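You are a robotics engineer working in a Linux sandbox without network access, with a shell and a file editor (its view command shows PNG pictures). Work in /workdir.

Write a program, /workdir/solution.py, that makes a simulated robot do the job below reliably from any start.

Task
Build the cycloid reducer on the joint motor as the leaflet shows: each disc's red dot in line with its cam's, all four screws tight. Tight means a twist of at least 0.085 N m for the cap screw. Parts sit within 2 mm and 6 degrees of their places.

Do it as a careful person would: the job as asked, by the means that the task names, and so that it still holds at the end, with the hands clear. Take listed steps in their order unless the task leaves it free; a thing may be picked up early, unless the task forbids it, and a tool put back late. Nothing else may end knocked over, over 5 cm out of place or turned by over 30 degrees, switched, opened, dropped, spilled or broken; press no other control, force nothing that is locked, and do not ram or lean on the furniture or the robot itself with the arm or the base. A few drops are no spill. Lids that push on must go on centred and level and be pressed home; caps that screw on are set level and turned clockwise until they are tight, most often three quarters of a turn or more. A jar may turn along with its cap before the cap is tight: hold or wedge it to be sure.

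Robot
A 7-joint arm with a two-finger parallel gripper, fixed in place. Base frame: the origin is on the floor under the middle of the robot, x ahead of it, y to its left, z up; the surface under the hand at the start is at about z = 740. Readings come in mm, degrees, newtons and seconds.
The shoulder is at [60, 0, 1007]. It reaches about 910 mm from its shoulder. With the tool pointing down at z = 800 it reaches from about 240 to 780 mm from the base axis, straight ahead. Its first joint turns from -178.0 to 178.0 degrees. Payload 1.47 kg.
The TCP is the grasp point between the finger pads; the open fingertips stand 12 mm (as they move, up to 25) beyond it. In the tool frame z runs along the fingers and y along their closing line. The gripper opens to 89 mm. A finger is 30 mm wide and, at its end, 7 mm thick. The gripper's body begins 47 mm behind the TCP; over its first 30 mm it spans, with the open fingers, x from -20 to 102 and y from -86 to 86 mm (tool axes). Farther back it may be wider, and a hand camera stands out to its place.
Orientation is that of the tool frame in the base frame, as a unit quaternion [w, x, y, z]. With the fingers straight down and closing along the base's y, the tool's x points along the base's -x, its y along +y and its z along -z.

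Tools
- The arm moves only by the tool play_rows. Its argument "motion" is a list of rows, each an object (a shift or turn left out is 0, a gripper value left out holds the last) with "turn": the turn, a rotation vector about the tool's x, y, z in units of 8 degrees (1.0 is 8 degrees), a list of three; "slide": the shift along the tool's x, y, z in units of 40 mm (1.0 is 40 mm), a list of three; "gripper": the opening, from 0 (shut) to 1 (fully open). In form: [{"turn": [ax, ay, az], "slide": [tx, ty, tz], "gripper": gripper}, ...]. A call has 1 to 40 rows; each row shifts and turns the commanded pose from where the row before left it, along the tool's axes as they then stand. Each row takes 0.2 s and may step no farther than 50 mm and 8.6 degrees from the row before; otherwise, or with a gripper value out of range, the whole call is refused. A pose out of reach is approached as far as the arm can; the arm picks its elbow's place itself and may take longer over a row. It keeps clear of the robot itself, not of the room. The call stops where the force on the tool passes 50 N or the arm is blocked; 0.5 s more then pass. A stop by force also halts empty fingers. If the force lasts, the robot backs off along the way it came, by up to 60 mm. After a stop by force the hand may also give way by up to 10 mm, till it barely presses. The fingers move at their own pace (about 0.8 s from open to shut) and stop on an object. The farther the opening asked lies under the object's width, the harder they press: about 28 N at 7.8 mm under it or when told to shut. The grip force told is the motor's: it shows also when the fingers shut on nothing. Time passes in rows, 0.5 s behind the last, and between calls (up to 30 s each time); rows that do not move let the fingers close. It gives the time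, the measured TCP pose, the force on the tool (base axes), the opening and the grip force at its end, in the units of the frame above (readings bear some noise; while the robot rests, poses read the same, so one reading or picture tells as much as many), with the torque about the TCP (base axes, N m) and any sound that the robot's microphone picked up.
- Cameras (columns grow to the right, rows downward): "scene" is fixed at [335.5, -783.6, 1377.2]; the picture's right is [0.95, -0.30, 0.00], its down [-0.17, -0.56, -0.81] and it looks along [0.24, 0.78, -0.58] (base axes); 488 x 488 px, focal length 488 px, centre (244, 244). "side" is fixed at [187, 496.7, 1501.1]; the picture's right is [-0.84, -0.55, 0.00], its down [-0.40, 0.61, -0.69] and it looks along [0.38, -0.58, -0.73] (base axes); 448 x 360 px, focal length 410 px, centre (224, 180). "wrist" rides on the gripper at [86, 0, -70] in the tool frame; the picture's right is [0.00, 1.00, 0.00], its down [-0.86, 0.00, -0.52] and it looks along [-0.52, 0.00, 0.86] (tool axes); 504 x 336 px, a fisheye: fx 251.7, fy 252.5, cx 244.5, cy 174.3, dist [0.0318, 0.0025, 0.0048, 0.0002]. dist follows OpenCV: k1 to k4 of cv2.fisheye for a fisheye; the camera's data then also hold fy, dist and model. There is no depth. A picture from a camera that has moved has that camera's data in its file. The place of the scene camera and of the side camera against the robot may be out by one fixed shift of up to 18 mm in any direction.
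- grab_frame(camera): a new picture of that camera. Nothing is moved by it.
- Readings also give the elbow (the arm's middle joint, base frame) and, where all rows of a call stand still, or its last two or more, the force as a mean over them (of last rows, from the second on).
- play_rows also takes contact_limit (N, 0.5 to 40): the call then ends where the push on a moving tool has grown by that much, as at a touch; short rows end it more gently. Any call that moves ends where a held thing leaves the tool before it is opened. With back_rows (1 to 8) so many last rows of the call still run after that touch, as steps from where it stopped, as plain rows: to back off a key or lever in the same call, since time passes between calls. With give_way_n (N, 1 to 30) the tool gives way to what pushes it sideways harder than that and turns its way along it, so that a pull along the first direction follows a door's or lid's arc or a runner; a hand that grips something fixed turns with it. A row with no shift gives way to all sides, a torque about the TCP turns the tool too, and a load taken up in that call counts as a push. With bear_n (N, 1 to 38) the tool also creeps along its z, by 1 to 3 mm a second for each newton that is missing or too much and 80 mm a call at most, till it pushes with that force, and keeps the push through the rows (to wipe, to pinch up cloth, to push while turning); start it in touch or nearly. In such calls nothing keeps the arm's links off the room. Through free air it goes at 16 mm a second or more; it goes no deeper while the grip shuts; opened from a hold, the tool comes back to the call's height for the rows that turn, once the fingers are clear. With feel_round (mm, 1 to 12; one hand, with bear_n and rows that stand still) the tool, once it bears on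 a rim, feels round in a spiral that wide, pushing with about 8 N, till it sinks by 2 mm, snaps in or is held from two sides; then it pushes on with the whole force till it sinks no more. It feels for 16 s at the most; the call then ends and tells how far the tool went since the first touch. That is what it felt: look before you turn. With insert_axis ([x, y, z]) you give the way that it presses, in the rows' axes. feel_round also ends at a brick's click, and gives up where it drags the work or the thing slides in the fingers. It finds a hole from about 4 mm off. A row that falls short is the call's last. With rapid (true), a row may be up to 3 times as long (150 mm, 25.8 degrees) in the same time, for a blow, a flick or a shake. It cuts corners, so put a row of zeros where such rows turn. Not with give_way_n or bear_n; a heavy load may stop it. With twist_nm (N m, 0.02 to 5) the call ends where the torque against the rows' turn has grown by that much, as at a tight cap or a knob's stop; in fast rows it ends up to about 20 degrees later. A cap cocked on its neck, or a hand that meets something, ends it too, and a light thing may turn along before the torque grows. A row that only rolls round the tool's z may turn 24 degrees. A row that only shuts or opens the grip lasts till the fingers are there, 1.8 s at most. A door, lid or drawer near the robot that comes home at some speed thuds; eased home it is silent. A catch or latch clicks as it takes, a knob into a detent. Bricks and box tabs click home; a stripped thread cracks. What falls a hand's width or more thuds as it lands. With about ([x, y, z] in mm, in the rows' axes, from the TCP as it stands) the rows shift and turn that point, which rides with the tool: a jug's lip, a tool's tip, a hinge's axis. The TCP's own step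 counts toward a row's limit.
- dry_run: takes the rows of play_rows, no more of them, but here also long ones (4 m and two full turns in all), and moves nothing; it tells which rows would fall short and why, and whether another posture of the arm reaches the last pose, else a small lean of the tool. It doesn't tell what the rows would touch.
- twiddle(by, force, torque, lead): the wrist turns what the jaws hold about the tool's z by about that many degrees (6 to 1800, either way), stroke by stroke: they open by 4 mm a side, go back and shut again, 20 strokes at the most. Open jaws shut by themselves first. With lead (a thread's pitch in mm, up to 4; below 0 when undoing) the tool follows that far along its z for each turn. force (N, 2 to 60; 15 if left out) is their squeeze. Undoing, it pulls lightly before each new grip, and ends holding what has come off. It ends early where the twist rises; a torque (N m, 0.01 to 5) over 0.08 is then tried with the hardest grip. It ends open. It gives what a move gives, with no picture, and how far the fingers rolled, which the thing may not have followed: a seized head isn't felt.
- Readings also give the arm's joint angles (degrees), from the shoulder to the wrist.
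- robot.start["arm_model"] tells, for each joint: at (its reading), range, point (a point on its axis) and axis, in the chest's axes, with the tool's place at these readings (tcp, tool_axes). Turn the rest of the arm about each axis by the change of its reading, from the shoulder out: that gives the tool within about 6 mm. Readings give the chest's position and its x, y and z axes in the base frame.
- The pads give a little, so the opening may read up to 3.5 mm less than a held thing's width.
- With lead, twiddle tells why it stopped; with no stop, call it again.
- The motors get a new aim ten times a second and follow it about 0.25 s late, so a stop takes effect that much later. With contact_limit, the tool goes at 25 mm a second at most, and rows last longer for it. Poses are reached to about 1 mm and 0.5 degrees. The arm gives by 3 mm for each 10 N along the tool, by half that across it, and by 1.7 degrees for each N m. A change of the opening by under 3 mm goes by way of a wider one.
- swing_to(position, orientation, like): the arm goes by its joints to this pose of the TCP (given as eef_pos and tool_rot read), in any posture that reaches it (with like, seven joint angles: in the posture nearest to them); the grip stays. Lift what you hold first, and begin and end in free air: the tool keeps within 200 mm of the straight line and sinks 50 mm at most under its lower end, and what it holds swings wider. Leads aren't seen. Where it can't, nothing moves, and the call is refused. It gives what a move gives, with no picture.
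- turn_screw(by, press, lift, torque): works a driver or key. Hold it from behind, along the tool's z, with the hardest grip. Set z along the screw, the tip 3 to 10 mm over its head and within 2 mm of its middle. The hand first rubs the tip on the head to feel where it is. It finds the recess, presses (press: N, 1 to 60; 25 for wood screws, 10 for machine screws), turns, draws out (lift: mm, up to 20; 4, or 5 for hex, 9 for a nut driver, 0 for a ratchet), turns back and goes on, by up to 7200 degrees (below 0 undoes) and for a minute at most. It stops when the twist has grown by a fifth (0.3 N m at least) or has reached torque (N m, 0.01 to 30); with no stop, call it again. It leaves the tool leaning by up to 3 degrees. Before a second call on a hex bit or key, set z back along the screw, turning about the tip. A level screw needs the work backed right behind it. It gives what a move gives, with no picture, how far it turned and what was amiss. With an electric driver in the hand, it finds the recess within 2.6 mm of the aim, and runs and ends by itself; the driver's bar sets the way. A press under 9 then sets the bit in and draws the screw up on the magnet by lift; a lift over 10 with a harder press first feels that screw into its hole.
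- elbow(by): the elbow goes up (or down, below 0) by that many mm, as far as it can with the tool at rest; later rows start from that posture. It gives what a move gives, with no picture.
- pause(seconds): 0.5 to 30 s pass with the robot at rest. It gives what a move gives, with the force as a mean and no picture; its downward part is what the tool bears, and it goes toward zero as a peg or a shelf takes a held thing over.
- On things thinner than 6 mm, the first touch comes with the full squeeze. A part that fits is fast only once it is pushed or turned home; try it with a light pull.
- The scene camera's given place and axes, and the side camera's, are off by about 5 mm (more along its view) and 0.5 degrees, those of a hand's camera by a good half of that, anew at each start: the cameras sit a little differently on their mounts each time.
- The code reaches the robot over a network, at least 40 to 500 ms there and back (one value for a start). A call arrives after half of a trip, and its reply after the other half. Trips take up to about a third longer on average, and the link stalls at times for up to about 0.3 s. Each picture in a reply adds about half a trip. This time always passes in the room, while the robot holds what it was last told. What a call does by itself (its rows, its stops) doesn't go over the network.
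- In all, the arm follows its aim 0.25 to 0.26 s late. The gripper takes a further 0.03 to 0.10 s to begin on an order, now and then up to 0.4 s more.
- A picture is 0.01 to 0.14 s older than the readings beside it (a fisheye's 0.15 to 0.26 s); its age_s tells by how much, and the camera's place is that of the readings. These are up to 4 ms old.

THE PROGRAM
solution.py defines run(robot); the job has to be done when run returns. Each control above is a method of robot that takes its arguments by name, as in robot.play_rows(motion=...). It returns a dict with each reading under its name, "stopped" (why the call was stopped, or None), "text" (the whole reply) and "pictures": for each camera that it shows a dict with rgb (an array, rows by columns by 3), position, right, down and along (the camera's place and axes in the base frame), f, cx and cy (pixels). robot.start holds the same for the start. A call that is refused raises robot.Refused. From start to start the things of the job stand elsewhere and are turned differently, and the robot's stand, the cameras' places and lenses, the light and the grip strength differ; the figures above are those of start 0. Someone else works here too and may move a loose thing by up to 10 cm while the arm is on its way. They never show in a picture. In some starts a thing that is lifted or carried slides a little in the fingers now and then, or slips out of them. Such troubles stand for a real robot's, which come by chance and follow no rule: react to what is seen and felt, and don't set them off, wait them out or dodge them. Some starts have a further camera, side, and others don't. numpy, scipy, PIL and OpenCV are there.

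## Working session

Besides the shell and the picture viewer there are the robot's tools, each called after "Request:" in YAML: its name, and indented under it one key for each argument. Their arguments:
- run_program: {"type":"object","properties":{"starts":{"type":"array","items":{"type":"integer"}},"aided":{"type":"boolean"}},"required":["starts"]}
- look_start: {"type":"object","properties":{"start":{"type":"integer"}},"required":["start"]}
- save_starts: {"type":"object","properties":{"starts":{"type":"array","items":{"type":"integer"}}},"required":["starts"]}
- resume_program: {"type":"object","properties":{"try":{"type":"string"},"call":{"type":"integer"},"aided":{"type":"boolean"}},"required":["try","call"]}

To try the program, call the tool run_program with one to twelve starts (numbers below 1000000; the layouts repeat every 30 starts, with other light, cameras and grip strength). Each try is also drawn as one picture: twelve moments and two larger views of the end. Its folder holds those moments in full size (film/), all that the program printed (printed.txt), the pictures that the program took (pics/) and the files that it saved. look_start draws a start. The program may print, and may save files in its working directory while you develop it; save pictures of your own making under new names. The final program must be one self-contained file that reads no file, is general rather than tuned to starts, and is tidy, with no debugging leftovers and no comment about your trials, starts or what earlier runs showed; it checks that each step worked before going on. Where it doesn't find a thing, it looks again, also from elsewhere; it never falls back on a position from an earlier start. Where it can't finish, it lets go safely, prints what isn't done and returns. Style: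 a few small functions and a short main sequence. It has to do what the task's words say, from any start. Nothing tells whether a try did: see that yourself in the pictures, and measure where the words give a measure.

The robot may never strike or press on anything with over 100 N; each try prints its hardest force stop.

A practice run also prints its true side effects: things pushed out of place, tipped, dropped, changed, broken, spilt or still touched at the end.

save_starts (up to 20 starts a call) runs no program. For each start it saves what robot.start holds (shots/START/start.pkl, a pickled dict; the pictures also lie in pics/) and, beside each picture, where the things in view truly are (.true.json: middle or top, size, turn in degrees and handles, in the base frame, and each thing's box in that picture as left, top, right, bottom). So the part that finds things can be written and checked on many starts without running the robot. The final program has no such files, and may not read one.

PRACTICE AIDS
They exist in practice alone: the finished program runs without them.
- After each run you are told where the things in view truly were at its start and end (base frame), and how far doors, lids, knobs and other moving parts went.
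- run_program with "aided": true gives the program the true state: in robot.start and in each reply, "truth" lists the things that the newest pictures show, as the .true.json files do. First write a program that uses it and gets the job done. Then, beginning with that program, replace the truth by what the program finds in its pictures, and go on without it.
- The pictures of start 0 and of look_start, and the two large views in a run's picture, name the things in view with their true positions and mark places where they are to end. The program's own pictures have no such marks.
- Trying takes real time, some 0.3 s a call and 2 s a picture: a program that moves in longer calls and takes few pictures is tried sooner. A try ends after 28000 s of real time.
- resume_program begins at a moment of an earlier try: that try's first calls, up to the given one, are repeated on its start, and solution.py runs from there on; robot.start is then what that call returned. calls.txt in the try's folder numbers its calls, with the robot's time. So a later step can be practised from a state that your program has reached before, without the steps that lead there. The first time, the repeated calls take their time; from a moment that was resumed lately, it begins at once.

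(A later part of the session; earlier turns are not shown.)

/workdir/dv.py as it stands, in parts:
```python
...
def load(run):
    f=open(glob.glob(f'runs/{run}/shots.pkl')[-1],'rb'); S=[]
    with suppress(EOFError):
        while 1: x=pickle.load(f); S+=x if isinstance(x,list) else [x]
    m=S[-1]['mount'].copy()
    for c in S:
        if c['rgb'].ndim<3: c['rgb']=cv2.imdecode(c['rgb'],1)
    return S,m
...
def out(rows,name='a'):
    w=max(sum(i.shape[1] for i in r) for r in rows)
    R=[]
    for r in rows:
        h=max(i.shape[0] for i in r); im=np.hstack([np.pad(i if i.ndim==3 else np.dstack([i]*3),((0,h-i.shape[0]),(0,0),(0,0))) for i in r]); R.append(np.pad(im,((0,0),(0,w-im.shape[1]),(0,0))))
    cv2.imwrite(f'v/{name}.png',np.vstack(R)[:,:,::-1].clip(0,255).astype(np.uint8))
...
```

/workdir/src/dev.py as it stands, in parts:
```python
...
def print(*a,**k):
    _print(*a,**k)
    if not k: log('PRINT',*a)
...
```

Request:
run_program:
  starts: [210,211,212,213,214,215,216,217,218,219,224,225]
  aided: false

```text
start 210: the program ran to its end; ended at 2753 s after 1147 calls; force stops 0; side effects: none; picture: runs/025_start210/film.png
truly, at the start (base frame, mm): brass cam middle [739.0, -217.0, 745.0], turned 78.0 degrees; cycloid disc middle [438.0, 200.0, 745.0], turned 35.0 degrees; black cam middle [743.0, -131.0, 745.0], turned 166.0 degrees; cycloid disc middle [681.0, 86.0, 745.0], turned 107.0 degrees; steel roller middle [795.0, 105.0, 762.0], turned 17.0 degrees; steel roller middle [724.0, -2.0, 762.0], turned 153.0 degrees; steel roller middle [425.0, -71.0, 762.0], turned -124.0 degrees; steel roller middle [487.0, -92.0, 762.0], turned 12.0 degrees; steel roller middle [484.0, -15.0, 762.0], turned 51.0 degrees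; steel roller middle [454.0, -20.0, 762.0], turned 82.0 degrees; steel roller middle [737.0, -82.0, 762.0], turned -130.0 degrees; steel roller middle [766.0, 80.0, 762.0], turned -178.0 degrees; output flange middle [524.0, -180.0, 767.0], turned -176.0 degrees; ball bearing middle [673.0, -148.0, 745.0], turned -3.0 degrees; reducer cover middle [729.0, -311.0, 767.0], turned -161.0 degrees; cap screw middle [544.0, -367.0, 772.0], turned -90.0 degrees
truly, at the end (base frame, mm): brass cam middle [607.0, -72.0, 807.0], turned -90.0 degrees; cycloid disc middle [607.0, -71.0, 807.0], turned -88.0 degrees; black cam middle [607.0, -68.0, 818.0], turned -90.0 degrees; cycloid disc middle [607.0, -69.0, 818.0], turned 90.0 degrees; steel roller middle [572.0, -70.0, 814.0], turned -94.0 degrees; steel roller middle [607.0, -35.0, 814.0], turned 153.0 degrees; steel roller middle [632.0, -45.0, 814.0], turned -160.0 degrees; steel roller middle [582.0, -95.0, 814.0], turned -23.0 degrees; steel roller middle [607.0, -105.0, 814.0], turned 52.0 degrees; steel roller middle [632.0, -95.0, 814.0], turned 127.0 degrees; steel roller middle [582.0, -45.0, 814.0], turned -76.0 degrees; steel roller middle [642.0, -70.0, 814.0], turned 102.0 degrees; output flange middle [607.0, -70.0, 831.0], turned -179.0 degrees; ball bearing middle [607.0, -71.0, 840.0], turned 20.0 degrees; reducer cover middle [607.0, -70.0, 829.0], turned 179.0 degrees; cap screw middle [644.0, -108.0, 823.0], turned -77.0 degrees
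The reducer is built.

start 211: the program ran to its end; ended at 2718 s after 1218 calls; force stops 0; side effects: none; picture: runs/025_start211/film.png
truly, at the start (base frame, mm): brass cam middle [175.0, 600.0, 745.0], turned 102.0 degrees; cycloid disc middle [232.0, 267.0, 745.0], turned -40.0 degrees; black cam middle [282.0, 680.0, 745.0], turned 156.0 degrees; cycloid disc middle [-32.0, 533.0, 745.0], turned 120.0 degrees; steel roller middle [359.0, 556.0, 762.0], turned -152.0 degrees; steel roller middle [332.0, 250.0, 762.0], turned 133.0 degrees; steel roller middle [279.0, 316.0, 762.0], turned -149.0 degrees; steel roller middle [109.0, 398.0, 762.0], turned -28.0 degrees; steel roller middle [222.0, 634.0, 762.0], turned 170.0 degrees; steel roller middle [251.0, 438.0, 762.0], turned -81.0 degrees; steel roller middle [109.0, 634.0, 762.0], turned -17.0 degrees; steel roller middle [484.0, 421.0, 762.0], turned -155.0 degrees; output flange middle [607.0, 65.0, 767.0], turned -16.0 degrees; ball bearing middle [425.0, 494.0, 745.0], turned 97.0 degrees; reducer cover middle [533.0, 312.0, 767.0], turned -44.0 degrees; cap screw middle [503.0, 125.0, 772.0], turned -45.0 degrees
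truly, at the end (base frame, mm): brass cam middle [339.0, 379.0, 807.0], turned -45.0 degrees; cycloid disc middle [338.0, 379.0, 807.0], turned -43.0 degrees; black cam middle [336.0, 381.0, 818.0], turned -45.0 degrees; cycloid disc middle [337.0, 381.0, 818.0], turned 136.0 degrees; steel roller middle [313.0, 355.0, 814.0], turned -77.0 degrees; steel roller middle [362.0, 405.0, 814.0], turned -132.0 degrees; steel roller middle [362.0, 355.0, 814.0], turned -164.0 degrees; steel roller middle [337.0, 345.0, 814.0], turned -107.0 degrees; steel roller middle [372.0, 380.0, 814.0], turned 180.0 degrees; steel roller middle [337.0, 415.0, 814.0], turned -111.0 degrees; steel roller middle [302.0, 380.0, 814.0], turned -15.0 degrees; steel roller middle [312.0, 404.0, 814.0], turned -148.0 degrees; output flange middle [337.0, 380.0, 831.0], turned 46.0 degrees; ball bearing middle [338.0, 380.0, 840.0], turned 101.0 degrees; reducer cover middle [338.0, 380.0, 829.0], turned -45.0 degrees; cap screw middle [284.0, 380.0, 823.0], turned -23.0 degrees
Trying again: the black cam slipped out of the fingers.
Trying again: the black cam slipped out of the fingers.
The reducer is built.

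start 212: the program ran to its end; ended at 2831 s after 1164 calls; force stops 0; side effects: none; picture: runs/025_start212/film.png
truly, at the start (base frame, mm): brass cam middle [550.0, 217.0, 745.0], turned 31.0 degrees; cycloid disc middle [343.0, 713.0, 745.0], turned 24.0 degrees; black cam middle [281.0, 204.0, 745.0], turned -57.0 degrees; cycloid disc middle [479.0, 546.0, 745.0], turned 7.0 degrees; steel roller middle [495.0, 359.0, 762.0], turned -43.0 degrees; steel roller middle [239.0, 380.0, 762.0], turned -149.0 degrees; steel roller middle [541.0, 433.0, 762.0], turned -40.0 degrees; steel roller middle [297.0, 344.0, 762.0], turned 119.0 degrees; steel roller middle [498.0, 463.0, 762.0], turned 121.0 degrees; steel roller middle [501.0, 298.0, 762.0], turned -134.0 degrees; steel roller middle [583.0, 495.0, 762.0], turned 8.0 degrees; steel roller middle [550.0, 579.0, 762.0], turned -177.0 degrees; output flange middle [571.0, 276.0, 767.0], turned -88.0 degrees; ball bearing middle [352.0, 201.0, 745.0], turned 6.0 degrees; reducer cover middle [506.0, 74.0, 767.0], turned 3.0 degrees; cap screw middle [344.0, 33.0, 772.0], turned -90.0 degrees
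truly, at the end (base frame, mm): cycloid disc middle [407.0, 331.0, 818.0], turned 90.0 degrees; black cam middle [407.0, 332.0, 818.0], turned -91.0 degrees; cycloid disc middle [407.0, 329.0, 807.0], turned -90.0 degrees; steel roller middle [407.0, 295.0, 814.0], turned -82.0 degrees; steel roller middle [382.0, 305.0, 814.0], turned 106.0 degrees; steel roller middle [407.0, 365.0, 814.0], turned -80.0 degrees; steel roller middle [442.0, 330.0, 814.0], turned 148.0 degrees; steel roller middle [372.0, 330.0, 814.0], turned 161.0 degrees; steel roller middle [432.0, 305.0, 814.0], turned -120.0 degrees; steel roller middle [382.0, 355.0, 814.0], turned 23.0 degrees; steel roller middle [432.0, 355.0, 814.0], turned 99.0 degrees; output flange middle [407.0, 330.0, 831.0], turned -90.0 degrees; ball bearing middle [407.0, 331.0, 840.0], turned 20.0 degrees; reducer cover middle [407.0, 331.0, 829.0], turned 0.0 degrees; cap screw middle [445.0, 292.0, 823.0], turned -88.0 degrees; cap screw middle [370.0, 367.0, 823.0], turned -70.0 degrees
The reducer is built.

start 213: the program ran to its end; ended at 2636 s after 1191 calls; force stops 0; side effects: none; picture: runs/025_start213/film.png
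truly, at the start (base frame, mm): brass cam middle [311.0, 683.0, 745.0], turned 114.0 degrees; cycloid disc middle [413.0, 563.0, 745.0], turned -114.0 degrees; black cam middle [403.0, 743.0, 745.0], turned 37.0 degrees; cycloid disc middle [172.0, 706.0, 745.0], turned 79.0 degrees; steel roller middle [429.0, 282.0, 762.0], turned -144.0 degrees; steel roller middle [389.0, 336.0, 762.0], turned 179.0 degrees; steel roller middle [401.0, 268.0, 762.0], turned -121.0 degrees; steel roller middle [329.0, 346.0, 762.0], turned -146.0 degrees; steel roller middle [343.0, 306.0, 762.0], turned 132.0 degrees; steel roller middle [337.0, 650.0, 762.0], turned -69.0 degrees; steel roller middle [491.0, 325.0, 762.0], turned 162.0 degrees; steel roller middle [245.0, 618.0, 762.0], turned -123.0 degrees; output flange middle [479.0, 214.0, 767.0], turned 74.0 degrees; ball bearing middle [602.0, 519.0, 745.0], turned 87.0 degrees; reducer cover middle [600.0, 350.0, 767.0], turned 111.0 degrees; cap screw middle [609.0, 161.0, 772.0], turned -45.0 degrees
truly, at the end (base frame, mm): cycloid disc middle [443.0, 416.0, 818.0], turned 136.0 degrees; black cam middle [442.0, 417.0, 818.0], turned -45.0 degrees; cycloid disc middle [444.0, 415.0, 807.0], turned -45.0 degrees; steel roller middle [419.0, 391.0, 814.0], turned -49.0 degrees; steel roller middle [478.0, 415.0, 814.0], turned -142.0 degrees; steel roller middle [443.0, 380.0, 814.0], turned -162.0 degrees; steel roller middle [418.0, 440.0, 814.0], turned -151.0 degrees; steel roller middle [443.0, 450.0, 814.0], turned 82.0 degrees; steel roller middle [468.0, 390.0, 814.0], turned -105.0 degrees; steel roller middle [408.0, 415.0, 814.0], turned -148.0 degrees; steel roller middle [468.0, 440.0, 814.0],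 turned -57.0 degrees; output flange middle [443.0, 415.0, 831.0], turned 136.0 degrees; ball bearing middle [444.0, 415.0, 840.0], turned 109.0 degrees; reducer cover middle [444.0, 415.0, 829.0], turned 135.0 degrees; cap screw middle [496.0, 415.0, 823.0], turned -43.0 degrees; cap screw middle [390.0, 415.0, 823.0], turned -35.0 degrees
Trying again: the grip missed the bearing.
The reducer is built.

start 214: the program ran to its end; ended at 2242 s after 1137 calls; force stops 0; side effects: none; picture: runs/025_start214/film.png
truly, at the start (base frame, mm): brass cam middle [439.0, 204.0, 745.0], turned -11.0 degrees; cycloid disc middle [636.0, 144.0, 745.0], turned -166.0 degrees; black cam middle [527.0, 12.0, 745.0], turned 7.0 degrees; cycloid disc middle [457.0, -45.0, 745.0], turned 26.0 degrees; steel roller middle [502.0, 235.0, 766.0], turned 91.0 degrees; steel roller middle [756.0, 164.0, 762.0], turned 25.0 degrees; steel roller middle [605.0, 306.0, 762.0], turned 123.0 degrees; steel roller middle [626.0, 40.0, 762.0], turned 121.0 degrees; steel roller middle [463.0, 267.0, 762.0], turned 107.0 degrees; steel roller middle [678.0, 260.0, 762.0], turned -108.0 degrees; steel roller middle [599.0, 258.0, 762.0], turned 95.0 degrees; steel roller middle [702.0, 73.0, 762.0], turned 114.0 degrees; output flange middle [552.0, -219.0, 767.0], turned -73.0 degrees; ball bearing middle [444.0, -240.0, 745.0], turned 34.0 degrees; reducer cover middle [678.0, -213.0, 767.0], turned 32.0 degrees; cap screw middle [544.0, -367.0, 772.0], turned -90.0 degrees
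truly, at the end (base frame, mm): brass cam middle [607.0, -72.0, 807.0], turned -90.0 degrees; cycloid disc middle [607.0, -71.0, 807.0], turned -89.0 degrees; black cam middle [607.0, -68.0, 818.0], turned -91.0 degrees; cycloid disc middle [607.0, -69.0, 818.0], turned 90.0 degrees; steel roller middle [582.0, -95.0, 814.0], turned 11.0 degrees; steel roller middle [582.0, -46.0, 814.0], turned 71.0 degrees; steel roller middle [607.0, -35.0, 814.0], turned 94.0 degrees; steel roller middle [642.0, -70.0, 814.0], turned 31.0 degrees; steel roller middle [572.0, -70.0, 814.0], turned -13.0 degrees; steel roller middle [632.0, -45.0, 814.0], turned -174.0 degrees; steel roller middle [607.0, -105.0, 814.0], turned 65.0 degrees; steel roller middle [632.0, -95.0, 814.0], turned 149.0 degrees; output flange middle [607.0, -70.0, 831.0], turned -91.0 degrees; ball bearing middle [607.0, -71.0, 840.0], turned 57.0 degrees; reducer cover middle [607.0, -70.0, 829.0], turned -1.0 degrees; cap screw middle [570.0, -33.0, 823.0], turned -71.0 degrees
Trying again: the disc did not sit right.
The reducer is built.

start 215: the program ran to its end; ended at 2510 s after 1159 calls; force stops 0; side effects: none; picture: runs/025_start215/film.png
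truly, at the start (base frame, mm): brass cam middle [748.0, -187.0, 745.0], turned 179.0 degrees; cycloid disc middle [518.0, -21.0, 745.0], turned 179.0 degrees; black cam middle [804.0, -163.0, 745.0], turned -161.0 degrees; cycloid disc middle [747.0, 32.0, 745.0], turned 123.0 degrees; steel roller middle [604.0, 258.0, 746.0], turned -179.0 degrees; steel roller middle [665.0, 299.0, 762.0], turned 9.0 degrees; steel roller middle [483.0, 32.0, 762.0], turned -93.0 degrees; steel roller middle [499.0, -106.0, 762.0], turned 16.0 degrees; steel roller middle [667.0, 15.0, 762.0], turned -97.0 degrees; steel roller middle [641.0, 346.0, 762.0], turned 167.0 degrees; steel roller middle [743.0, 325.0, 762.0], turned 66.0 degrees; steel roller middle [494.0, 291.0, 762.0], turned 77.0 degrees; output flange middle [787.0, -339.0, 767.0], turned 66.0 degrees; ball bearing middle [787.0, -72.0, 745.0], turned 52.0 degrees; reducer cover middle [510.0, -457.0, 767.0], turned 168.0 degrees; cap screw middle [594.0, -367.0, 772.0], turned -90.0 degrees
truly, at the end (base frame, mm): cycloid disc middle [657.0, -69.0, 818.0], turned 90.0 degrees; black cam middle [657.0, -68.0, 818.0], turned -90.0 degrees; cycloid disc middle [657.0, -71.0, 807.0], turned -90.0 degrees; steel roller middle [632.0, -95.0, 814.0], turned -169.0 degrees; steel roller middle [622.0, -70.0, 814.0], turned -111.0 degrees; steel roller middle [657.0, -35.0, 814.0], turned -93.0 degrees; steel roller middle [692.0, -70.0, 814.0], turned -64.0 degrees; steel roller middle [657.0, -105.0, 814.0], turned -98.0 degrees; steel roller middle [682.0, -95.0, 814.0], turned -178.0 degrees; steel roller middle [632.0, -45.0, 814.0], turned 81.0 degrees; steel roller middle [682.0, -45.0, 814.0], turned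 1.0 degrees; output flange middle [657.0, -70.0, 831.0], turned 90.0 degrees; ball bearing middle [657.0, -70.0, 840.0], turned 56.0 degrees; reducer cover middle [658.0, -70.0, 829.0], turned 180.0 degrees; cap screw middle [620.0, -33.0, 823.0], turned -80.0 degrees; cap screw middle [694.0, -107.0, 823.0], turned -91.0 degrees
The reducer is built.

start 216: the program crashed; ended at 1693 s after 1043 calls; force stops 0; side effects: none; picture: runs/025_start216/film.png
truly, at the start (base frame, mm): brass cam middle [264.0, 279.0, 745.0], turned -38.0 degrees; cycloid disc middle [-15.0, 605.0, 745.0], turned 6.0 degrees; black cam middle [528.0, 293.0, 745.0], turned -59.0 degrees; cycloid disc middle [211.0, 571.0, 745.0], turned -138.0 degrees; steel roller middle [259.0, 510.0, 762.0], turned 155.0 degrees; steel roller middle [244.0, 344.0, 762.0], turned 76.0 degrees; steel roller middle [455.0, 325.0, 762.0], turned 159.0 degrees; steel roller middle [303.0, 484.0, 762.0], turned -63.0 degrees; steel roller middle [314.0, 719.0, 762.0], turned -67.0 degrees; steel roller middle [278.0, 317.0, 762.0], turned -152.0 degrees; steel roller middle [267.0, 650.0, 762.0], turned 29.0 degrees; steel roller middle [370.0, 461.0, 762.0], turned 175.0 degrees; output flange middle [340.0, 234.0, 767.0], turned 4.0 degrees; ball bearing middle [412.0, 295.0, 745.0], turned -145.0 degrees; reducer cover middle [492.0, 409.0, 767.0], turned -58.0 degrees; cap screw middle [503.0, 125.0, 772.0], turned -45.0 degrees
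truly, at the end (base frame, mm): brass cam middle [338.0, 379.0, 807.0], turned -45.0 degrees; cycloid disc middle [336.0, 380.0, 818.0], turned 135.0 degrees; black cam middle [336.0, 381.0, 818.0], turned -45.0 degrees; cycloid disc middle [337.0, 379.0, 807.0], turned -46.0 degrees; steel roller middle [372.0, 380.0, 814.0], turned 174.0 degrees; steel roller middle [312.0, 404.0, 814.0], turned 61.0 degrees; steel roller middle [337.0, 345.0, 814.0], turned 119.0 degrees; steel roller middle [362.0, 355.0, 814.0], turned -77.0 degrees; steel roller middle [302.0, 380.0, 814.0], turned -36.0 degrees; steel roller middle [337.0, 415.0, 814.0], turned 148.0 degrees; steel roller middle [362.0, 404.0, 814.0], turned 98.0 degrees; steel roller middle [312.0, 355.0, 814.0], turned -110.0 degrees; output flange middle [337.0, 380.0, 831.0], turned 43.0 degrees; ball bearing middle [337.0, 381.0, 840.0], turned -121.0 degrees; reducer cover middle [337.0, 381.0, 829.0], turned -45.0 degrees; cap screw middle [503.0, 125.0, 772.0], turned -45.0 degrees
Trying again: the bearing slipped out of the fingers.
Trying again: the bearing slipped out of the fingers.
Trying again: the screw slipped out of the fingers.
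Stopped: row 1 steps farther than a row can; nothing moved. Not done: screw, screw, screw, screw, tightening the screws
Traceback (most recent call last):
  File "solution.py", line 1182, in run
    try: _run(Counted(robot))
         ~~~~^^^^^^^^^^^^^^^^
  File "solution.py", line 1094, in run
    arm.lift(max(0, 1000 - arm.tcp[2]))
    ~~~~~~~~^^^^^^^^^^^^^^^^^^^^^^^^^^^
  File "solution.py", line 385, in lift
    return self.move(Pose(self.tcp + rise * UP, self.heading, self.tilt), **options)
           ~~~~~~~~~^^^^^^^^^^^^^^^^^^^^^^^^^^^^^^^^^^^^^^^^^^^^^^^^^^^^^^^^^^^^^^^^
  File "solution.py", line 382, in move
    return any(self.play(rows[i:i + 40], **options) for i in range(0, len(rows), 40))
  File "solution.py", line 382, in <genexpr>
    return any(self.play(rows[i:i + 40], **options) for i in range(0, len(rows), 40))
               ~~~~~~~~~^^^^^^^^^^^^^^^^^^^^^^^^^^^
  File "solution.py", line 1175, in play
    try: return _play(self,rows,**k)
                ~~~~~^^^^^^^^^^^^^^^
  File "solution.py", line 358, in play
    stopped = self.read(self.robot.play_rows(motion=rows, **options))
                        ~~~~~~~~~~~~~~~~~~~~^^^^^^^^^^^^^^^^^^^^^^^^
  File "solution.py", line 1112, in f
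    r=getattr(s.r,n)(**k); CALLS[0]+=1
Refused: row 1 steps farther than a row can; nothing moved

start 217: the program ran to its end; ended at 2759 s after 1215 calls; force stops 0; side effects: none; picture: runs/025_start217/film.png
truly, at the start (base frame, mm): brass cam middle [384.0, 160.0, 745.0], turned -94.0 degrees; cycloid disc middle [637.0, -161.0, 745.0], turned -33.0 degrees; black cam middle [538.0, -277.0, 745.0], turned 76.0 degrees; cycloid disc middle [400.0, 296.0, 745.0], turned 121.0 degrees; steel roller middle [597.0, 16.0, 746.0], turned 167.0 degrees; steel roller middle [582.0, 56.0, 746.0], turned 16.0 degrees; steel roller middle [379.0, 46.0, 762.0], turned 77.0 degrees; steel roller middle [491.0, 264.0, 762.0], turned -59.0 degrees; steel roller middle [573.0, 309.0, 762.0], turned 79.0 degrees; steel roller middle [640.0, 94.0, 762.0], turned 7.0 degrees; steel roller middle [576.0, 212.0, 762.0], turned -146.0 degrees; steel roller middle [658.0, 138.0, 762.0], turned -148.0 degrees; output flange middle [416.0, -220.0, 767.0], turned -146.0 degrees; ball bearing middle [433.0, -451.0, 745.0], turned 25.0 degrees; reducer cover middle [414.0, -56.0, 767.0], turned 4.0 degrees; cap screw middle [494.0, -367.0, 772.0], turned -90.0 degrees
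truly, at the end (base frame, mm): brass cam middle [557.0, -72.0, 807.0], turned -90.0 degrees; cycloid disc middle [557.0, -71.0, 807.0], turned -90.0 degrees; black cam middle [557.0, -68.0, 818.0], turned -91.0 degrees; cycloid disc middle [557.0, -69.0, 818.0], turned 90.0 degrees; steel roller middle [582.0, -45.0, 814.0], turned -15.0 degrees; steel roller middle [532.0, -45.0, 814.0], turned 112.0 degrees; steel roller middle [582.0, -95.0, 814.0], turned -166.0 degrees; steel roller middle [522.0, -70.0, 814.0], turned -39.0 degrees; steel roller middle [557.0, -105.0, 814.0], turned -4.0 degrees; steel roller middle [592.0, -70.0, 814.0], turned 104.0 degrees; steel roller middle [557.0, -35.0, 814.0], turned -158.0 degrees; output flange middle [557.0, -70.0, 831.0], turned -92.0 degrees; ball bearing middle [557.0, -70.0, 840.0], turned 68.0 degrees; reducer cover middle [557.0, -70.0, 829.0], turned 0.0 degrees; cap screw middle [520.0, -33.0, 823.0], turned -67.0 degrees; cap screw middle [594.0, -108.0, 823.0], turned -82.0 degrees
Trying again: the grip missed the brass cam.
Trying again: the roller slipped out of the fingers.
The reducer is built.

start 218: the program ran to its end; ended at 2571 s after 1206 calls; force stops 0; side effects: none; picture: runs/025_start218/film.png
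truly, at the start (base frame, mm): brass cam middle [781.0, -93.0, 745.0], turned 150.0 degrees; cycloid disc middle [646.0, 174.0, 745.0], turned -28.0 degrees; black cam middle [711.0, 30.0, 745.0], turned 24.0 degrees; cycloid disc middle [799.0, 249.0, 745.0], turned -179.0 degrees; steel roller middle [446.0, 223.0, 762.0], turned 85.0 degrees; steel roller middle [587.0, 256.0, 762.0], turned -172.0 degrees; steel roller middle [451.0, -143.0, 762.0], turned -153.0 degrees; steel roller middle [710.0, -58.0, 762.0], turned -160.0 degrees; steel roller middle [437.0, 72.0, 762.0], turned -164.0 degrees; steel roller middle [426.0, 104.0, 762.0], turned -15.0 degrees; steel roller middle [746.0, 42.0, 762.0], turned 11.0 degrees; steel roller middle [440.0, 176.0, 762.0], turned -155.0 degrees; output flange middle [486.0, -93.0, 767.0], turned 0.0 degrees; ball bearing middle [487.0, -2.0, 745.0], turned 12.0 degrees; reducer cover middle [701.0, -202.0, 767.0], turned -14.0 degrees; cap screw middle [544.0, -367.0, 772.0], turned -90.0 degrees
truly, at the end (base frame, mm): brass cam middle [607.0, -72.0, 807.0], turned -90.0 degrees; cycloid disc middle [607.0, -69.0, 818.0], turned 89.0 degrees; black cam middle [607.0, -68.0, 818.0], turned -90.0 degrees; cycloid disc middle [607.0, -71.0, 807.0], turned -89.0 degrees; steel roller middle [632.0, -95.0, 814.0], turned 99.0 degrees; steel roller middle [607.0, -35.0, 814.0], turned 166.0 degrees; steel roller middle [572.0, -70.0, 814.0], turned 137.0 degrees; steel roller middle [642.0, -70.0, 814.0], turned 121.0 degrees; steel roller middle [632.0, -45.0, 814.0], turned 142.0 degrees; steel roller middle [582.0, -95.0, 814.0], turned -80.0 degrees; steel roller middle [607.0, -105.0, 814.0], turned 11.0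 degrees; steel roller middle [582.0, -46.0, 814.0], turned -130.0 degrees; output flange middle [607.0, -70.0, 831.0], turned -1.0 degrees; ball bearing middle [608.0, -70.0, 840.0], turned 5.0 degrees; reducer cover middle [608.0, -70.0, 829.0], turned -1.0 degrees; cap screw middle [570.0, -33.0, 823.0], turned -69.0 degrees
Trying again: the disc slipped out of the fingers.
Trying again: the disc slipped out of the fingers.
The reducer is built.

start 219: the program ran to its end; ended at 5347 s after 2914 calls; force stops 0; side effects: none; picture: runs/025_start219/film.png
truly, at the start (base frame, mm): brass cam middle [499.0, 423.0, 745.0], turned -70.0 degrees; cycloid disc middle [-10.0, 562.0, 745.0], turned -52.0 degrees; black cam middle [327.0, 218.0, 745.0], turned -123.0 degrees; cycloid disc middle [114.0, 609.0, 745.0], turned -3.0 degrees; steel roller middle [119.0, 750.0, 762.0], turned 132.0 degrees; steel roller middle [275.0, 479.0, 762.0], turned 14.0 degrees; steel roller middle [261.0, 301.0, 762.0], turned -104.0 degrees; steel roller middle [303.0, 277.0, 762.0], turned -53.0 degrees; steel roller middle [235.0, 405.0, 762.0], turned -22.0 degrees; steel roller middle [208.0, 365.0, 762.0], turned -47.0 degrees; steel roller middle [256.0, 207.0, 762.0], turned -60.0 degrees; steel roller middle [243.0, 570.0, 762.0], turned 155.0 degrees; output flange middle [398.0, 178.0, 767.0], turned 36.0 degrees; ball bearing middle [312.0, 592.0, 745.0], turned -22.0 degrees; reducer cover middle [496.0, 255.0, 767.0], turned -17.0 degrees; cap screw middle [503.0, 125.0, 772.0], turned -45.0 degrees
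truly, at the end (base frame, mm): brass cam middle [338.0, 379.0, 807.0], turned -45.0 degrees; cycloid disc middle [337.0, 381.0, 818.0], turned 135.0 degrees; black cam middle [336.0, 381.0, 818.0], turned -45.0 degrees; cycloid disc middle [338.0, 379.0, 807.0], turned -45.0 degrees; steel roller middle [372.0, 380.0, 814.0], turned 131.0 degrees; steel roller middle [362.0, 405.0, 814.0], turned 79.0 degrees; steel roller middle [312.0, 405.0, 814.0], turned -119.0 degrees; steel roller middle [313.0, 355.0, 814.0], turned 33.0 degrees; steel roller middle [237.0, 405.0, 762.0], turned -22.0 degrees; steel roller middle [232.0, 388.0, 746.0], turned -157.0 degrees; steel roller middle [302.0, 380.0, 814.0], turned -20.0 degrees; steel roller middle [362.0, 355.0, 814.0], turned 129.0 degrees; output flange middle [398.0, 178.0, 767.0], turned 36.0 degrees; ball bearing middle [312.0, 592.0, 745.0], turned -22.0 degrees; reducer cover middle [496.0, 255.0, 767.0], turned -17.0 degrees; cap screw middle [503.0, 125.0, 772.0], turned -45.0 degrees
 not get down beside the roller.
Trying again: the fingers did not get down beside the roller.
Trying again: the fingers did not get down beside the roller.
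Trying again: the fingers did not get down beside the roller.
Trying again: the fingers did not get down beside the roller.
Trying again: the fingers did not get down beside the roller.
Trying again: the fingers did not get down beside the roller.
Trying again: the fingers did not get down beside the roller.
Trying again: the fingers did not get down beside the roller.
Trying again: the fingers did not get down beside the roller.
Trying again: the fingers did not get down beside the roller.
Trying again: the fingers did not get down beside the roller.
Trying again: the fingers did not get down beside the roller.
Trying again: the fingers did not get down beside the roller.
Trying again: the fingers did not get down beside the roller.
Trying again: the fingers did not get down beside the roller.
Trying again: the grip missed the roller.
Trying again: the fingers did not get down beside the roller.
Trying again: the fingers did not get down beside the roller.
Trying again: the fingers did not get down beside the roller.
Trying again: a part is out of reach.
Trying again: the fingers did not get down beside the roller.
Trying again: the fingers did not get down beside the roller.
Trying again: the fingers did not get down beside the roller.
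Trying again: the fingers did not get down beside the roller.
Trying again: a part is out of reach.
Trying again: the fingers did not get down beside the roller.
Trying again: the fingers did not get down beside the roller.
Trying again: the fingers did not get down beside the roller.
Trying again: the fingers did not get down beside the roller.
Trying again: the fingers did not get down beside the roller.
Trying again: the fingers did not get down beside the roller.
Trying again: the fingers did not get down beside the roller.
Trying again: the fingers did not get down beside the roller.
Trying again: the fingers did not get down beside the roller.
Trying again: the fingers did not get down beside the roller.
Trying again: the fingers did not get down beside the roller.
Trying again: a part is out of reach.
Trying again: the fingers did not get down beside the roller.
Trying again: the fingers did not get down beside the roller.
Stopped: the roller could not be fitted. Not done: roller, roller, flange, bearing, cover, screw, screw, screw, screw, tightening the screws

start 224: the program ran to its end; ended at 2714 s after 1290 calls; force stops 0; side effects: none; picture: runs/025_start224/film.png
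truly, at the start (base frame, mm): brass cam middle [488.0, 412.0, 745.0], turned -93.0 degrees; cycloid disc middle [422.0, 619.0, 745.0], turned 111.0 degrees; black cam middle [564.0, 470.0, 745.0], turned 152.0 degrees; cycloid disc middle [272.0, 776.0, 745.0], turned 143.0 degrees; steel roller middle [544.0, 421.0, 762.0], turned 104.0 degrees; steel roller middle [159.0, 777.0, 762.0], turned -121.0 degrees; steel roller middle [471.0, 258.0, 762.0], turned 38.0 degrees; steel roller middle [358.0, 542.0, 762.0], turned 89.0 degrees; steel roller middle [150.0, 657.0, 746.0], turned 45.0 degrees; steel roller middle [293.0, 586.0, 762.0], turned 154.0 degrees; steel roller middle [445.0, 695.0, 762.0], turned -122.0 degrees; steel roller middle [284.0, 693.0, 762.0], turned -108.0 degrees; output flange middle [643.0, 463.0, 767.0], turned 148.0 degrees; ball bearing middle [529.0, 346.0, 745.0], turned 176.0 degrees; reducer cover middle [370.0, 363.0, 767.0], turned -135.0 degrees; cap screw middle [609.0, 231.0, 772.0], turned -45.0 degrees
truly, at the end (base frame, mm): brass cam middle [444.0, 485.0, 807.0], turned -45.0 degrees; cycloid disc middle [442.0, 487.0, 818.0], turned 135.0 degrees; black cam middle [442.0, 487.0, 818.0], turned -45.0 degrees; cycloid disc middle [443.0, 485.0, 807.0], turned -44.0 degrees; steel roller middle [478.0, 486.0, 814.0], turned 154.0 degrees; steel roller middle [419.0, 461.0, 814.0], turned -75.0 degrees; steel roller middle [408.0, 486.0, 814.0], turned 99.0 degrees; steel roller middle [468.0, 461.0, 814.0], turned 74.0 degrees; steel roller middle [443.0, 451.0, 814.0], turned 34.0 degrees; steel roller middle [443.0, 521.0, 814.0], turned 83.0 degrees; steel roller middle [418.0, 511.0, 814.0], turned -127.0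 degrees; steel roller middle [468.0, 511.0, 814.0], turned -42.0 degrees; output flange middle [443.0, 486.0, 831.0], turned 135.0 degrees; ball bearing middle [444.0, 486.0, 840.0], turned -172.0 degrees; reducer cover middle [443.0, 486.0, 829.0], turned -135.0 degrees; cap screw middle [390.0, 486.0, 823.0], turned 132.0 degrees
Trying again: the grip missed the disc.
The reducer is built.

start 225: the program ran to its end; ended at 3220 s after 1422 calls; force stops 0; side effects: none; picture: runs/025_start225/film.png
truly, at the start (base frame, mm): brass cam middle [462.0, 295.0, 745.0], turned 52.0 degrees; cycloid disc middle [749.0, 135.0, 745.0], turned -136.0 degrees; black cam middle [764.0, -188.0, 745.0], turned -97.0 degrees; cycloid disc middle [641.0, 68.0, 745.0], turned -62.0 degrees; steel roller middle [647.0, 235.0, 762.0], turned -131.0 degrees; steel roller middle [586.0, 306.0, 762.0], turned -125.0 degrees; steel roller middle [408.0, -39.0, 762.0], turned -84.0 degrees; steel roller middle [734.0, 3.0, 762.0], turned -153.0 degrees; steel roller middle [771.0, -14.0, 762.0], turned -54.0 degrees; steel roller middle [647.0, -221.0, 762.0], turned -21.0 degrees; steel roller middle [624.0, 0.0, 762.0], turned 53.0 degrees; steel roller middle [459.0, 57.0, 762.0], turned -39.0 degrees; output flange middle [497.0, -28.0, 767.0], turned 46.0 degrees; ball bearing middle [534.0, -209.0, 745.0], turned 130.0 degrees; reducer cover middle [704.0, -310.0, 767.0], turned -99.0 degrees; cap screw middle [544.0, -367.0, 772.0], turned -90.0 degrees
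truly, at the end (base frame, mm): brass cam middle [607.0, -72.0, 807.0], turned -90.0 degrees; cycloid disc middle [608.0, -69.0, 818.0], turned 90.0 degrees; black cam middle [607.0, -68.0, 818.0], turned -90.0 degrees; cycloid disc middle [607.0, -71.0, 807.0], turned -90.0 degrees; steel roller middle [582.0, -45.0, 814.0], turned -106.0 degrees; steel roller middle [642.0, -70.0, 814.0], turned 108.0 degrees; steel roller middle [582.0, -95.0, 814.0], turned -120.0 degrees; steel roller middle [572.0, -70.0, 814.0], turned 117.0 degrees; steel roller middle [632.0, -95.0, 814.0], turned -17.0 degrees; steel roller middle [607.0, -35.0, 814.0], turned 0.0 degrees; steel roller middle [607.0, -105.0, 814.0], turned -51.0 degrees; output flange middle [607.0, -70.0, 831.0], turned 0.0 degrees; ball bearing middle [607.0, -70.0, 840.0], turned 143.0 degrees; reducer cover middle [607.0, -70.0, 829.0], turned -90.0 degrees; cap screw middle [644.0, -108.0, 823.0], turned -74.0 degrees; cap screw middle [570.0, -33.0, 823.0], turned -84.0 degrees
Trying again: the brass cam did not sit right.
Trying again: the roller did not go in.
The reducer is built.
```

```bash
cd /workdir; grep -h END runs/025_*/log.txt | awk '{printf "%s ",$4}'; echo; awk '/SLIP screw/{f=1} f' runs/025_start216/log.txt | cut -c1-250 | grep -v chart | head -24; echo ==219; grep -n -m1 PRINT runs/025_start219/log.txt; awk '/PRINT/&&!f{f=NR} {L[NR]=$0} END{for(i=f-10;i<f+42;i++) print L[i]}' runs/025_start219/log.txt | cut -c1-200 | grep -v -e chart -e unwind -e ' ! '
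```

```text
407 465 383 458 455 383 459 463 466 478 454 473 
1540.1 #964 SLIP screw [386.6 381.3 941.7] fit
1540.1 #965 SLIP truth ()
1540.1 #965 PRINT Trying again: the screw slipped out of the fingers.
1543.3 #967   unwind [50.0 -15.0 1.0 122.0 0.0 73.0 -0.0]
1590.7 #1006     sound heard: thud
1640.3 #1026   stray (screw [151.6 479.4] 759.4 -63.0 89) 0.22
1640.3 #1026   search screw True shot 251
1640.3 #1026   pose [142.2 497.7 784.0] rel 36 t 35 19 lay 34
1659.8 #1030     free [142.9 498.5 793.9] F [0.0 0.7 0.2]
1663.2 #1032     free [141.9 498.0 785.2] F [0.0 -0.9 1.3]
1665.8 #1033   held (screw 9.8 [-54.6 0.0 -6.6] -180.0 lay 34) w 9.8 [175.0 -66.0 -110.0 132.0 -91.0 25.0 10.0]
1665.8 #1033   pose [224.7 550.5 770.4] rel -133 t 34 21.8
1671.6 #1037     free [169.7 514.2 898.1] F [-0.7 -1.2 -0.7]
1672.6 #1038     free [191.6 508.8 906.6] F [0.1 0.0 0.3]
1681.4 #1039     free [211.1 512.3 932.0] F [0.3 -0.6 0.1]
1689.6 #1040     sound heard: thud
1690.8 #1040 ! set_down Refused('row 1 steps farther than a row can; nothing moved')
1690.8 #1040 ! fit Refused('row 1 steps farther than a row can; nothing moved')
1690.8 #1040 PRINT Stopped: row 1 steps farther than a row can; nothing moved. Not done: screw, screw, screw, screw, tightening the screws
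1692.2 #1041 Traceback (most recent call last):
  File "solution.py", line 1182, in run
    try: _run(Counted(robot))
         ~~~~^^^^^^^^^^^^^^^^
  File "solution.py", line 1094, in run
==219
123: 676.4 #429 PRINT Trying again: the roller slipped out of the fingers.
 638.1 #398 FIT roller
 655.7 #413   round [208.8 364.7] shot 95 dis[-48.0 33.0]1.0 rol[-1.5 0.0]4.3 rol[27.0 39.0]4.2 scr[-27.0 64.5]1.0
 659.6 #416   find roller [207.9 365.0] 0.0 shot 97
 659.6 #416   pose [207.9 365.0 797.9] rel 2 t 0 21 fit 0
 664.7 #420     free [206.6 364.6 812.7] F [0.6 0.3 -0.1]
 671.0 #425     free [208.3 365.1 798.0] F [0.7 -0.4 -0.2]
 674.1 #426   held (roller 12.3 [-1.4 0.0 58.2] -70.4 fit 0) w 12.3 [53.0 4.0 15.0 144.0 -2.0 32.0 -1.0]
 675.5 #428     play_rows {} [207.7 367.9 925.0] F [0.8 -0.3 -0.5] w 1.8  stopped in row 1: the held thing left the tool; the commanded pose is now the measured one
 676.4 #428 SLIP roller [207.7 367.9 925.0] fit
 676.4 #429 SLIP truth ()
 676.4 #429 PRINT Trying again: the roller slipped out of the fingers.
 782.8 #490   stray (roller [231.4 388.4] 747.8 114.3 89) 0.51
 782.8 #490   search roller True shot 125
 782.8 #490   pose [229.8 392.1 767.0] rel 48 t 0 21 lay 1
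 804.3 #494     touch [229.2 393.8 809.1] F [0.1 -0.6 0.2]
 805.9 #494 PRINT Trying again: the fingers did not get down beside the roller.
 922.8 #563   REJECT screw [-67.2 490.7] shot 153
 927.3 #567   REJECT screw [-74.7 498.2] shot 154
 927.3 #567   stray (roller [231.4 388.1] 747.9 114.7 89) 0.51
 927.3 #567   search roller True shot 155
 927.3 #567   pose [229.7 391.7 767.1] rel 48 t 0 21 lay 1
 945.5 #571     touch [228.3 391.7 809.2] F [-0.1 -0.7 1.3]
 947.2 #571 PRINT Trying again: the fingers did not get down beside the roller.
1058.2 #632   stray (roller [231.5 388.2] 747.9 114.6 89) 0.51
1058.2 #632   search roller True shot 182
1058.2 #632   pose [229.8 391.9 767.1] rel 48 t 0 21 lay 1
1083.6 #636     touch [229.3 392.0 809.0] F [0.9 0.0 0.3]
1085.3 #636 PRINT Trying again: the fingers did not get down beside the roller.
1189.9 #697   stray (roller [231.6 388.0] 747.9 114.9 89) 0.51
1189.9 #697   search roller True shot 209
1189.9 #697   pose [229.9 391.6 767.1] rel 48 t 0 21 lay 1
1210.6 #701     touch [230.0 391.2 808.8] F [0.0 -0.2 -0.8]
1212.2 #701 PRINT Trying again: the fingers did not get down beside the roller.
1318.2 #762   stray (roller [231.6 388.0] 747.9 114.9 89) 0.51
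1318.2 #762   search roller True shot 236
1318.2 #762   pose [229.9 391.6 767.1] rel 48 t 0 21 lay 1
1339.3 #766     touch [231.2 392.8 809.1] F [-0.3 -0.5 1.7]
```

```bash
cd /workdir && for s in 214 225; do echo == $s; grep -B22 -A8 'PRINT Trying' runs/025_start$s/log.txt | cut -c1-170 | grep -v -e chart -e unwind -e ' ! ' -e ' free '; done | head -90
```

```text
== 214
 274.4 #194     touch [607.1 -68.7 848.2] F [-0.1 -0.1 0.5]
 276.8 #194   top 0.8
 276.8 #194 FIT black_cam
 292.2 #209   round [457.2 -46.0] shot 60 dis[0.0 1.5]1.7 scr[27.0 -3.0]1.1 scr[18.0 16.5]1.0
 295.5 #212   find disc [457.5 -45.0] 25.5 shot 62
 295.5 #212   pose [457.5 -45.0 762.9] rel -7 t 0 68.3 fit 0
 306.9 #223   held (disc 59.2 [0.5 -0.9 23.4] 37.6 fit 0) w 59.2 [15.0 11.0 -20.0 144.0 10.0 26.0 -1.0]
 316.4 #231     touch [607.5 -68.7 835.6] F [0.5 0.4 -0.2]
 318.9 #231   sink [0.1 0.6 -0.2] rel 59
 318.9 #232     play_rows {'bear_n': 7, 'give_way_n': 1, 'insert_axis': [0.7925051330539076, -0.609848860384711, 0.0044700750192974955]} [607.3 -68.5 837.0] F [-0.7 -6.8 
 334.0 #241   seated [-0.4 2.1] 91.0 shot 64
 344.3 #249     touch [607.4 -68.0 846.7] F [-0.4 0.6 -0.1]
 345.9 #249   top 0.8
 345.9 #249   pose [607.0 -68.3 836.2] rel 8 t 0 68.3 fit 0
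 358.4 #259   seated [0.9 0.9] 89.7 shot 65
 358.4 #259   held (disc 58.6 [1.1 -1.0 23.3] 88.7 fit 0) w 58.6 [5.0 25.0 -14.0 107.0 8.0 49.0 -13.0]
 358.4 #259 PRINT Trying again: the disc did not sit right.
 358.4 #259   pose [650.0 149.2 763.4] rel 6 t 0 70.6
 367.9 #264     touch [650.7 147.9 764.0] F [-0.1 0.3 -1.4]
 373.0 #266   set down [650.7 150.5]
 452.7 #319   stray (disc [606.8 -70.2] 816.5 -1.2 89.5) 0.24
 452.7 #319   search disc False shot 91
== 225
  54.5 #40 sweep -5.5
  85.5 #56 calib 607.32 -70.12 269.90 0.192 (0.0 0.1 0.2 -0.8 -0.5 3.9)
 136.2 #73   round [463.1 290.2] shot 32 bra[-1.5 3.0]1.8
 140.4 #76   find brass_cam [461.9 295.5] 51.1 shot 34
 140.4 #76   pose [461.9 295.5 767.0] rel 5 t 0 29 fit 0
 151.8 #83   held (brass_cam 19.8 [2.1 -0.0 26.2] 10.3 fit 0) w 19.8 [13.0 26.0 23.0 122.0 -17.0 36.0 8.0]
 164.3 #91     touch [607.7 -70.0 828.2] F [-0.8 -1.0 1.6]
 169.2 #91   sink [0.0 0.1 0.0] rel -93
 177.0 #96   seated [-0.2 0.3] -88.7 shot 35
 185.5 #101     touch [608.9 -72.6 843.5] F [-0.8 0.8 -0.2]
 188.6 #101   top 6.5
 188.6 #101   pose [607.3 -72.1 835.5] rel 9 t 0 29 fit 0
 204.6 #111   held (brass_cam 20.3 [-0.1 -0.0 27.2] -90.2 fit 0) w 20.3 [-14.0 24.0 8.0 108.0 -4.0 48.0 -6.0]
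 204.6 #111 PRINT Trying again: the brass cam did not sit right.
 204.6 #111   pose [478.2 -128.4 767.3] rel -3 t 0 32.3
 212.9 #116     touch [477.7 -128.8 773.6] F [-0.7 0.5 -0.2]
 217.0 #118   set down [478.1 -128.3]
 317.2 #171   stray (brass_cam [762.7 -185.1] 751.8 152.2 73.4) 0.24
 317.2 #171   search brass_cam False shot 61
--
 880.9 #514   round [647.6 -219.8] shot 133 rol[0.0 -1.5]4.1
 885.2 #517   find roller [647.7 -220.9] 0.0 shot 135
 885.2 #517   pose [647.7 -220.9 797.9] rel 1 t 0 21 fit 0
 900.5 #527   held (roller 11.9 [1.0 -0.0 58.8] 20.1 fit 0) w 11.9 [4.0 46.0 -33.0 86.0 28.0 56.0 -16.0]
 908.7 #533     touch [606.5 -35.6 850.9] F [0.3 0.1 0.0]
 913.7 #533   sink [0.1 -0.4 0.1] rel 3
 926.3 #542     touch [607.1 -35.2 860.3] F [-0.6 0.5 0.5]
 928.2 #542   top -0.1
 928.2 #542 FIT roller
 949.3 #557   round [586.1 306.7] shot 141 rol[0.0 0.0]4.1
 953.8 #560   find roller [586.5 305.6] 0.0 shot 143
 953.8 #560   pose [586.5 305.6 797.9] rel -0 t 0 21 fit 0
 969.2 #570   held (roller 12.0 [1.3 0.0 57.2] -30.0 fit 0) w 12.0 [53.0 42.0 -29.0 92.0 24.0 53.0 -14.0]
 982.0 #578     touch [642.9 -71.5 849.1] F [-0.4 0.0 0.2]
 987.0 #578   sink [0.6 -2.6 -0.1] rel -83
 987.0 #578 PRINT Trying again: the roller did not go in.
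 987.0 #578   pose [661.3 87.7 797.2] rel -8 t 0 24.0
 997.0 #583     touch [661.2 88.2 797.4] F [0.2 -0.2 0.1]
1002.4 #585   set down [662.6 87.7]
1126.6 #658   stray (roller [606.8 -44.1] 808.0 90.6 5.7) 0.21
1126.6 #658   search roller False shot 174
```

```bash
cd /workdir && grep -B8 'SLIP screw' runs/025_start216/log.txt | cut -c1-220; sed -n '1002,1010p;1026,1042p' runs/025_start216/calls.txt | tr '\n' ';'; echo; grep -h -B1 'SLIP [a-z_]* \[' runs/02[345]_*/log.txt | grep -v '^--' | cut -c1-120 | awk '/play_rows/{for(i=1;i<=NF;i++) if($i=="w") w=$(i+1); next} /SLIP/{printf "%s w=%s; ",$4,w; w="-"}'; echo; grep -h seated runs/02[45]_*/log.txt | tr -d '[]' | awk '{d=sqrt($4*$4+$5*$5); h[int(d*2)/2]++} END{for(k in h) print k,h[k]}' | sort -n | tr '\n' ';'; cat > t32.py <<'E'
from dv import *
S,m=load('025_start216')
i=[k for k,c in enumerate(S) if c['t']>1541][0]
print([(k,round(S[k]['t']),S[k]['width'],S[k]['tag']) for k in range(i,len(S))])
out([[S[k]['rgb'] for k in (i,i+18)],[S[k]['rgb'] for k in (i+19,i+23)]])
E
python3 t32.py
```

```text
1493.3 #933 FIT cover
1505.3 #940   unwind [62.0 -16.0 1.0 123.0 0.0 72.0 -0.0]
1517.2 #950   round [440.7 124.6] shot 221 scr[30.0 -30.0]1.7 scr[30.0 31.5]1.7 scr[60.0 0.0]1.7 scr[0.0 1.5]1.7
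1521.0 #953   find screw [440.3 125.4] 0.0 shot 223
1521.0 #953   pose [440.3 125.4 816.9] rel 2 t 0 19 fit 0
1525.9 #957     free [439.3 126.0 828.9] F [1.2 0.2 -0.8]
1530.2 #960     free [439.4 126.0 815.9] F [0.6 0.3 0.6]
1533.4 #961   held (screw 9.7 [0.7 0.0 72.3] -19.9 fit 0) w 9.7 [31.0 2.0 -13.0 143.0 1.0 36.0 -2.0]
1540.1 #964 SLIP screw [386.6 381.3 941.7] fit
1002 1588.2 s play_rows;1003 1588.5 s grab_frame;1004 1590.7 s play_rows;1005 1591.0 s grab_frame;1006 1593.9 s play_rows;1007 1594.2 s grab_frame;1008 1596.3 s play_rows;1009 1596.6 s grab_frame;1010 1598.8 s play_rows;1026 1640.6 s grab_frame;1027 1654.1 s play_rows;1028 1657.9 s play_rows;1029 1659.8 s play_rows;1030 1662.2 s play_rows;1031 1663.2 s play_rows;1032 1664.6 s play_rows;1033 1665.8 s play_rows;1034 1668.0 s play_rows;1035 1670.6 s play_rows;1036 1671.6 s play_rows;1037 1672.6 s play_rows;1038 1681.4 s play_rows;1039 1689.6 s play_rows;1040 1690.8 s play_rows;1041 1692.2 s play_rows;
roller w=2.5; roller w=1.9; roller w=1.6; roller w=1.6; black_cam w=10.1; roller w=1.7; black_cam w=10.0; disc w=48.7; roller w=1.5; disc w=48.5; roller w=2.4; screw w=0.1; screw w=0.0; screw w=-; screw w=46.1; screw w=0.1; roller w=1.6; roller w=1.6; black_cam w=9.6; black_cam w=9.0; bearing w=29.9; bearing w=30.0; screw w=-; roller w=1.4; disc w=48.8; disc w=49.2; roller w=1.8; 
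0 46;0.5 59;1 23;1.5 1;2 1;[(224, 1546, 4.2, 'search'), (225, 1549, 4.2, 'search'), (226, 1551, 4.2, 'search'), (227, 1554, 4.2, 'search'), (228, 1556, 4.2, 'search'), (229, 1559, 4.2, 'search'), (230, 1561, 4.2, 'search'), (231, 1564, 4.2, 'search'), (232, 1566, 4.2, 'search'), (233, 1569, 4.2, 'search'), (234, 1571, 4.2, 'search'), (235, 1574, 4.2, 'search'), (236, 1576, 4.2, 'search'), (237, 1578, 4.2, 'search'), (238, 1581, 4.2, 'search'), (239, 1583, 4.2, 'search'), (240, 1586, 4.2, 'search'), (241, 1588, 4.2, 'search'), (242, 1591, 4.2, 'search'), (243, 1594, 88.5, 'search'), (244, 1596, 88.5, 'search'), (245, 1599, 88.5, 'search'), (246, 1601, 88.5, 'search'), (247, 1604, 88.5, 'search'), (248, 1630, 88.5, 'look_down'), (249, 1635, 88.5, 'look_down'), (250, 1640, 88.5, 'look_down')]
```

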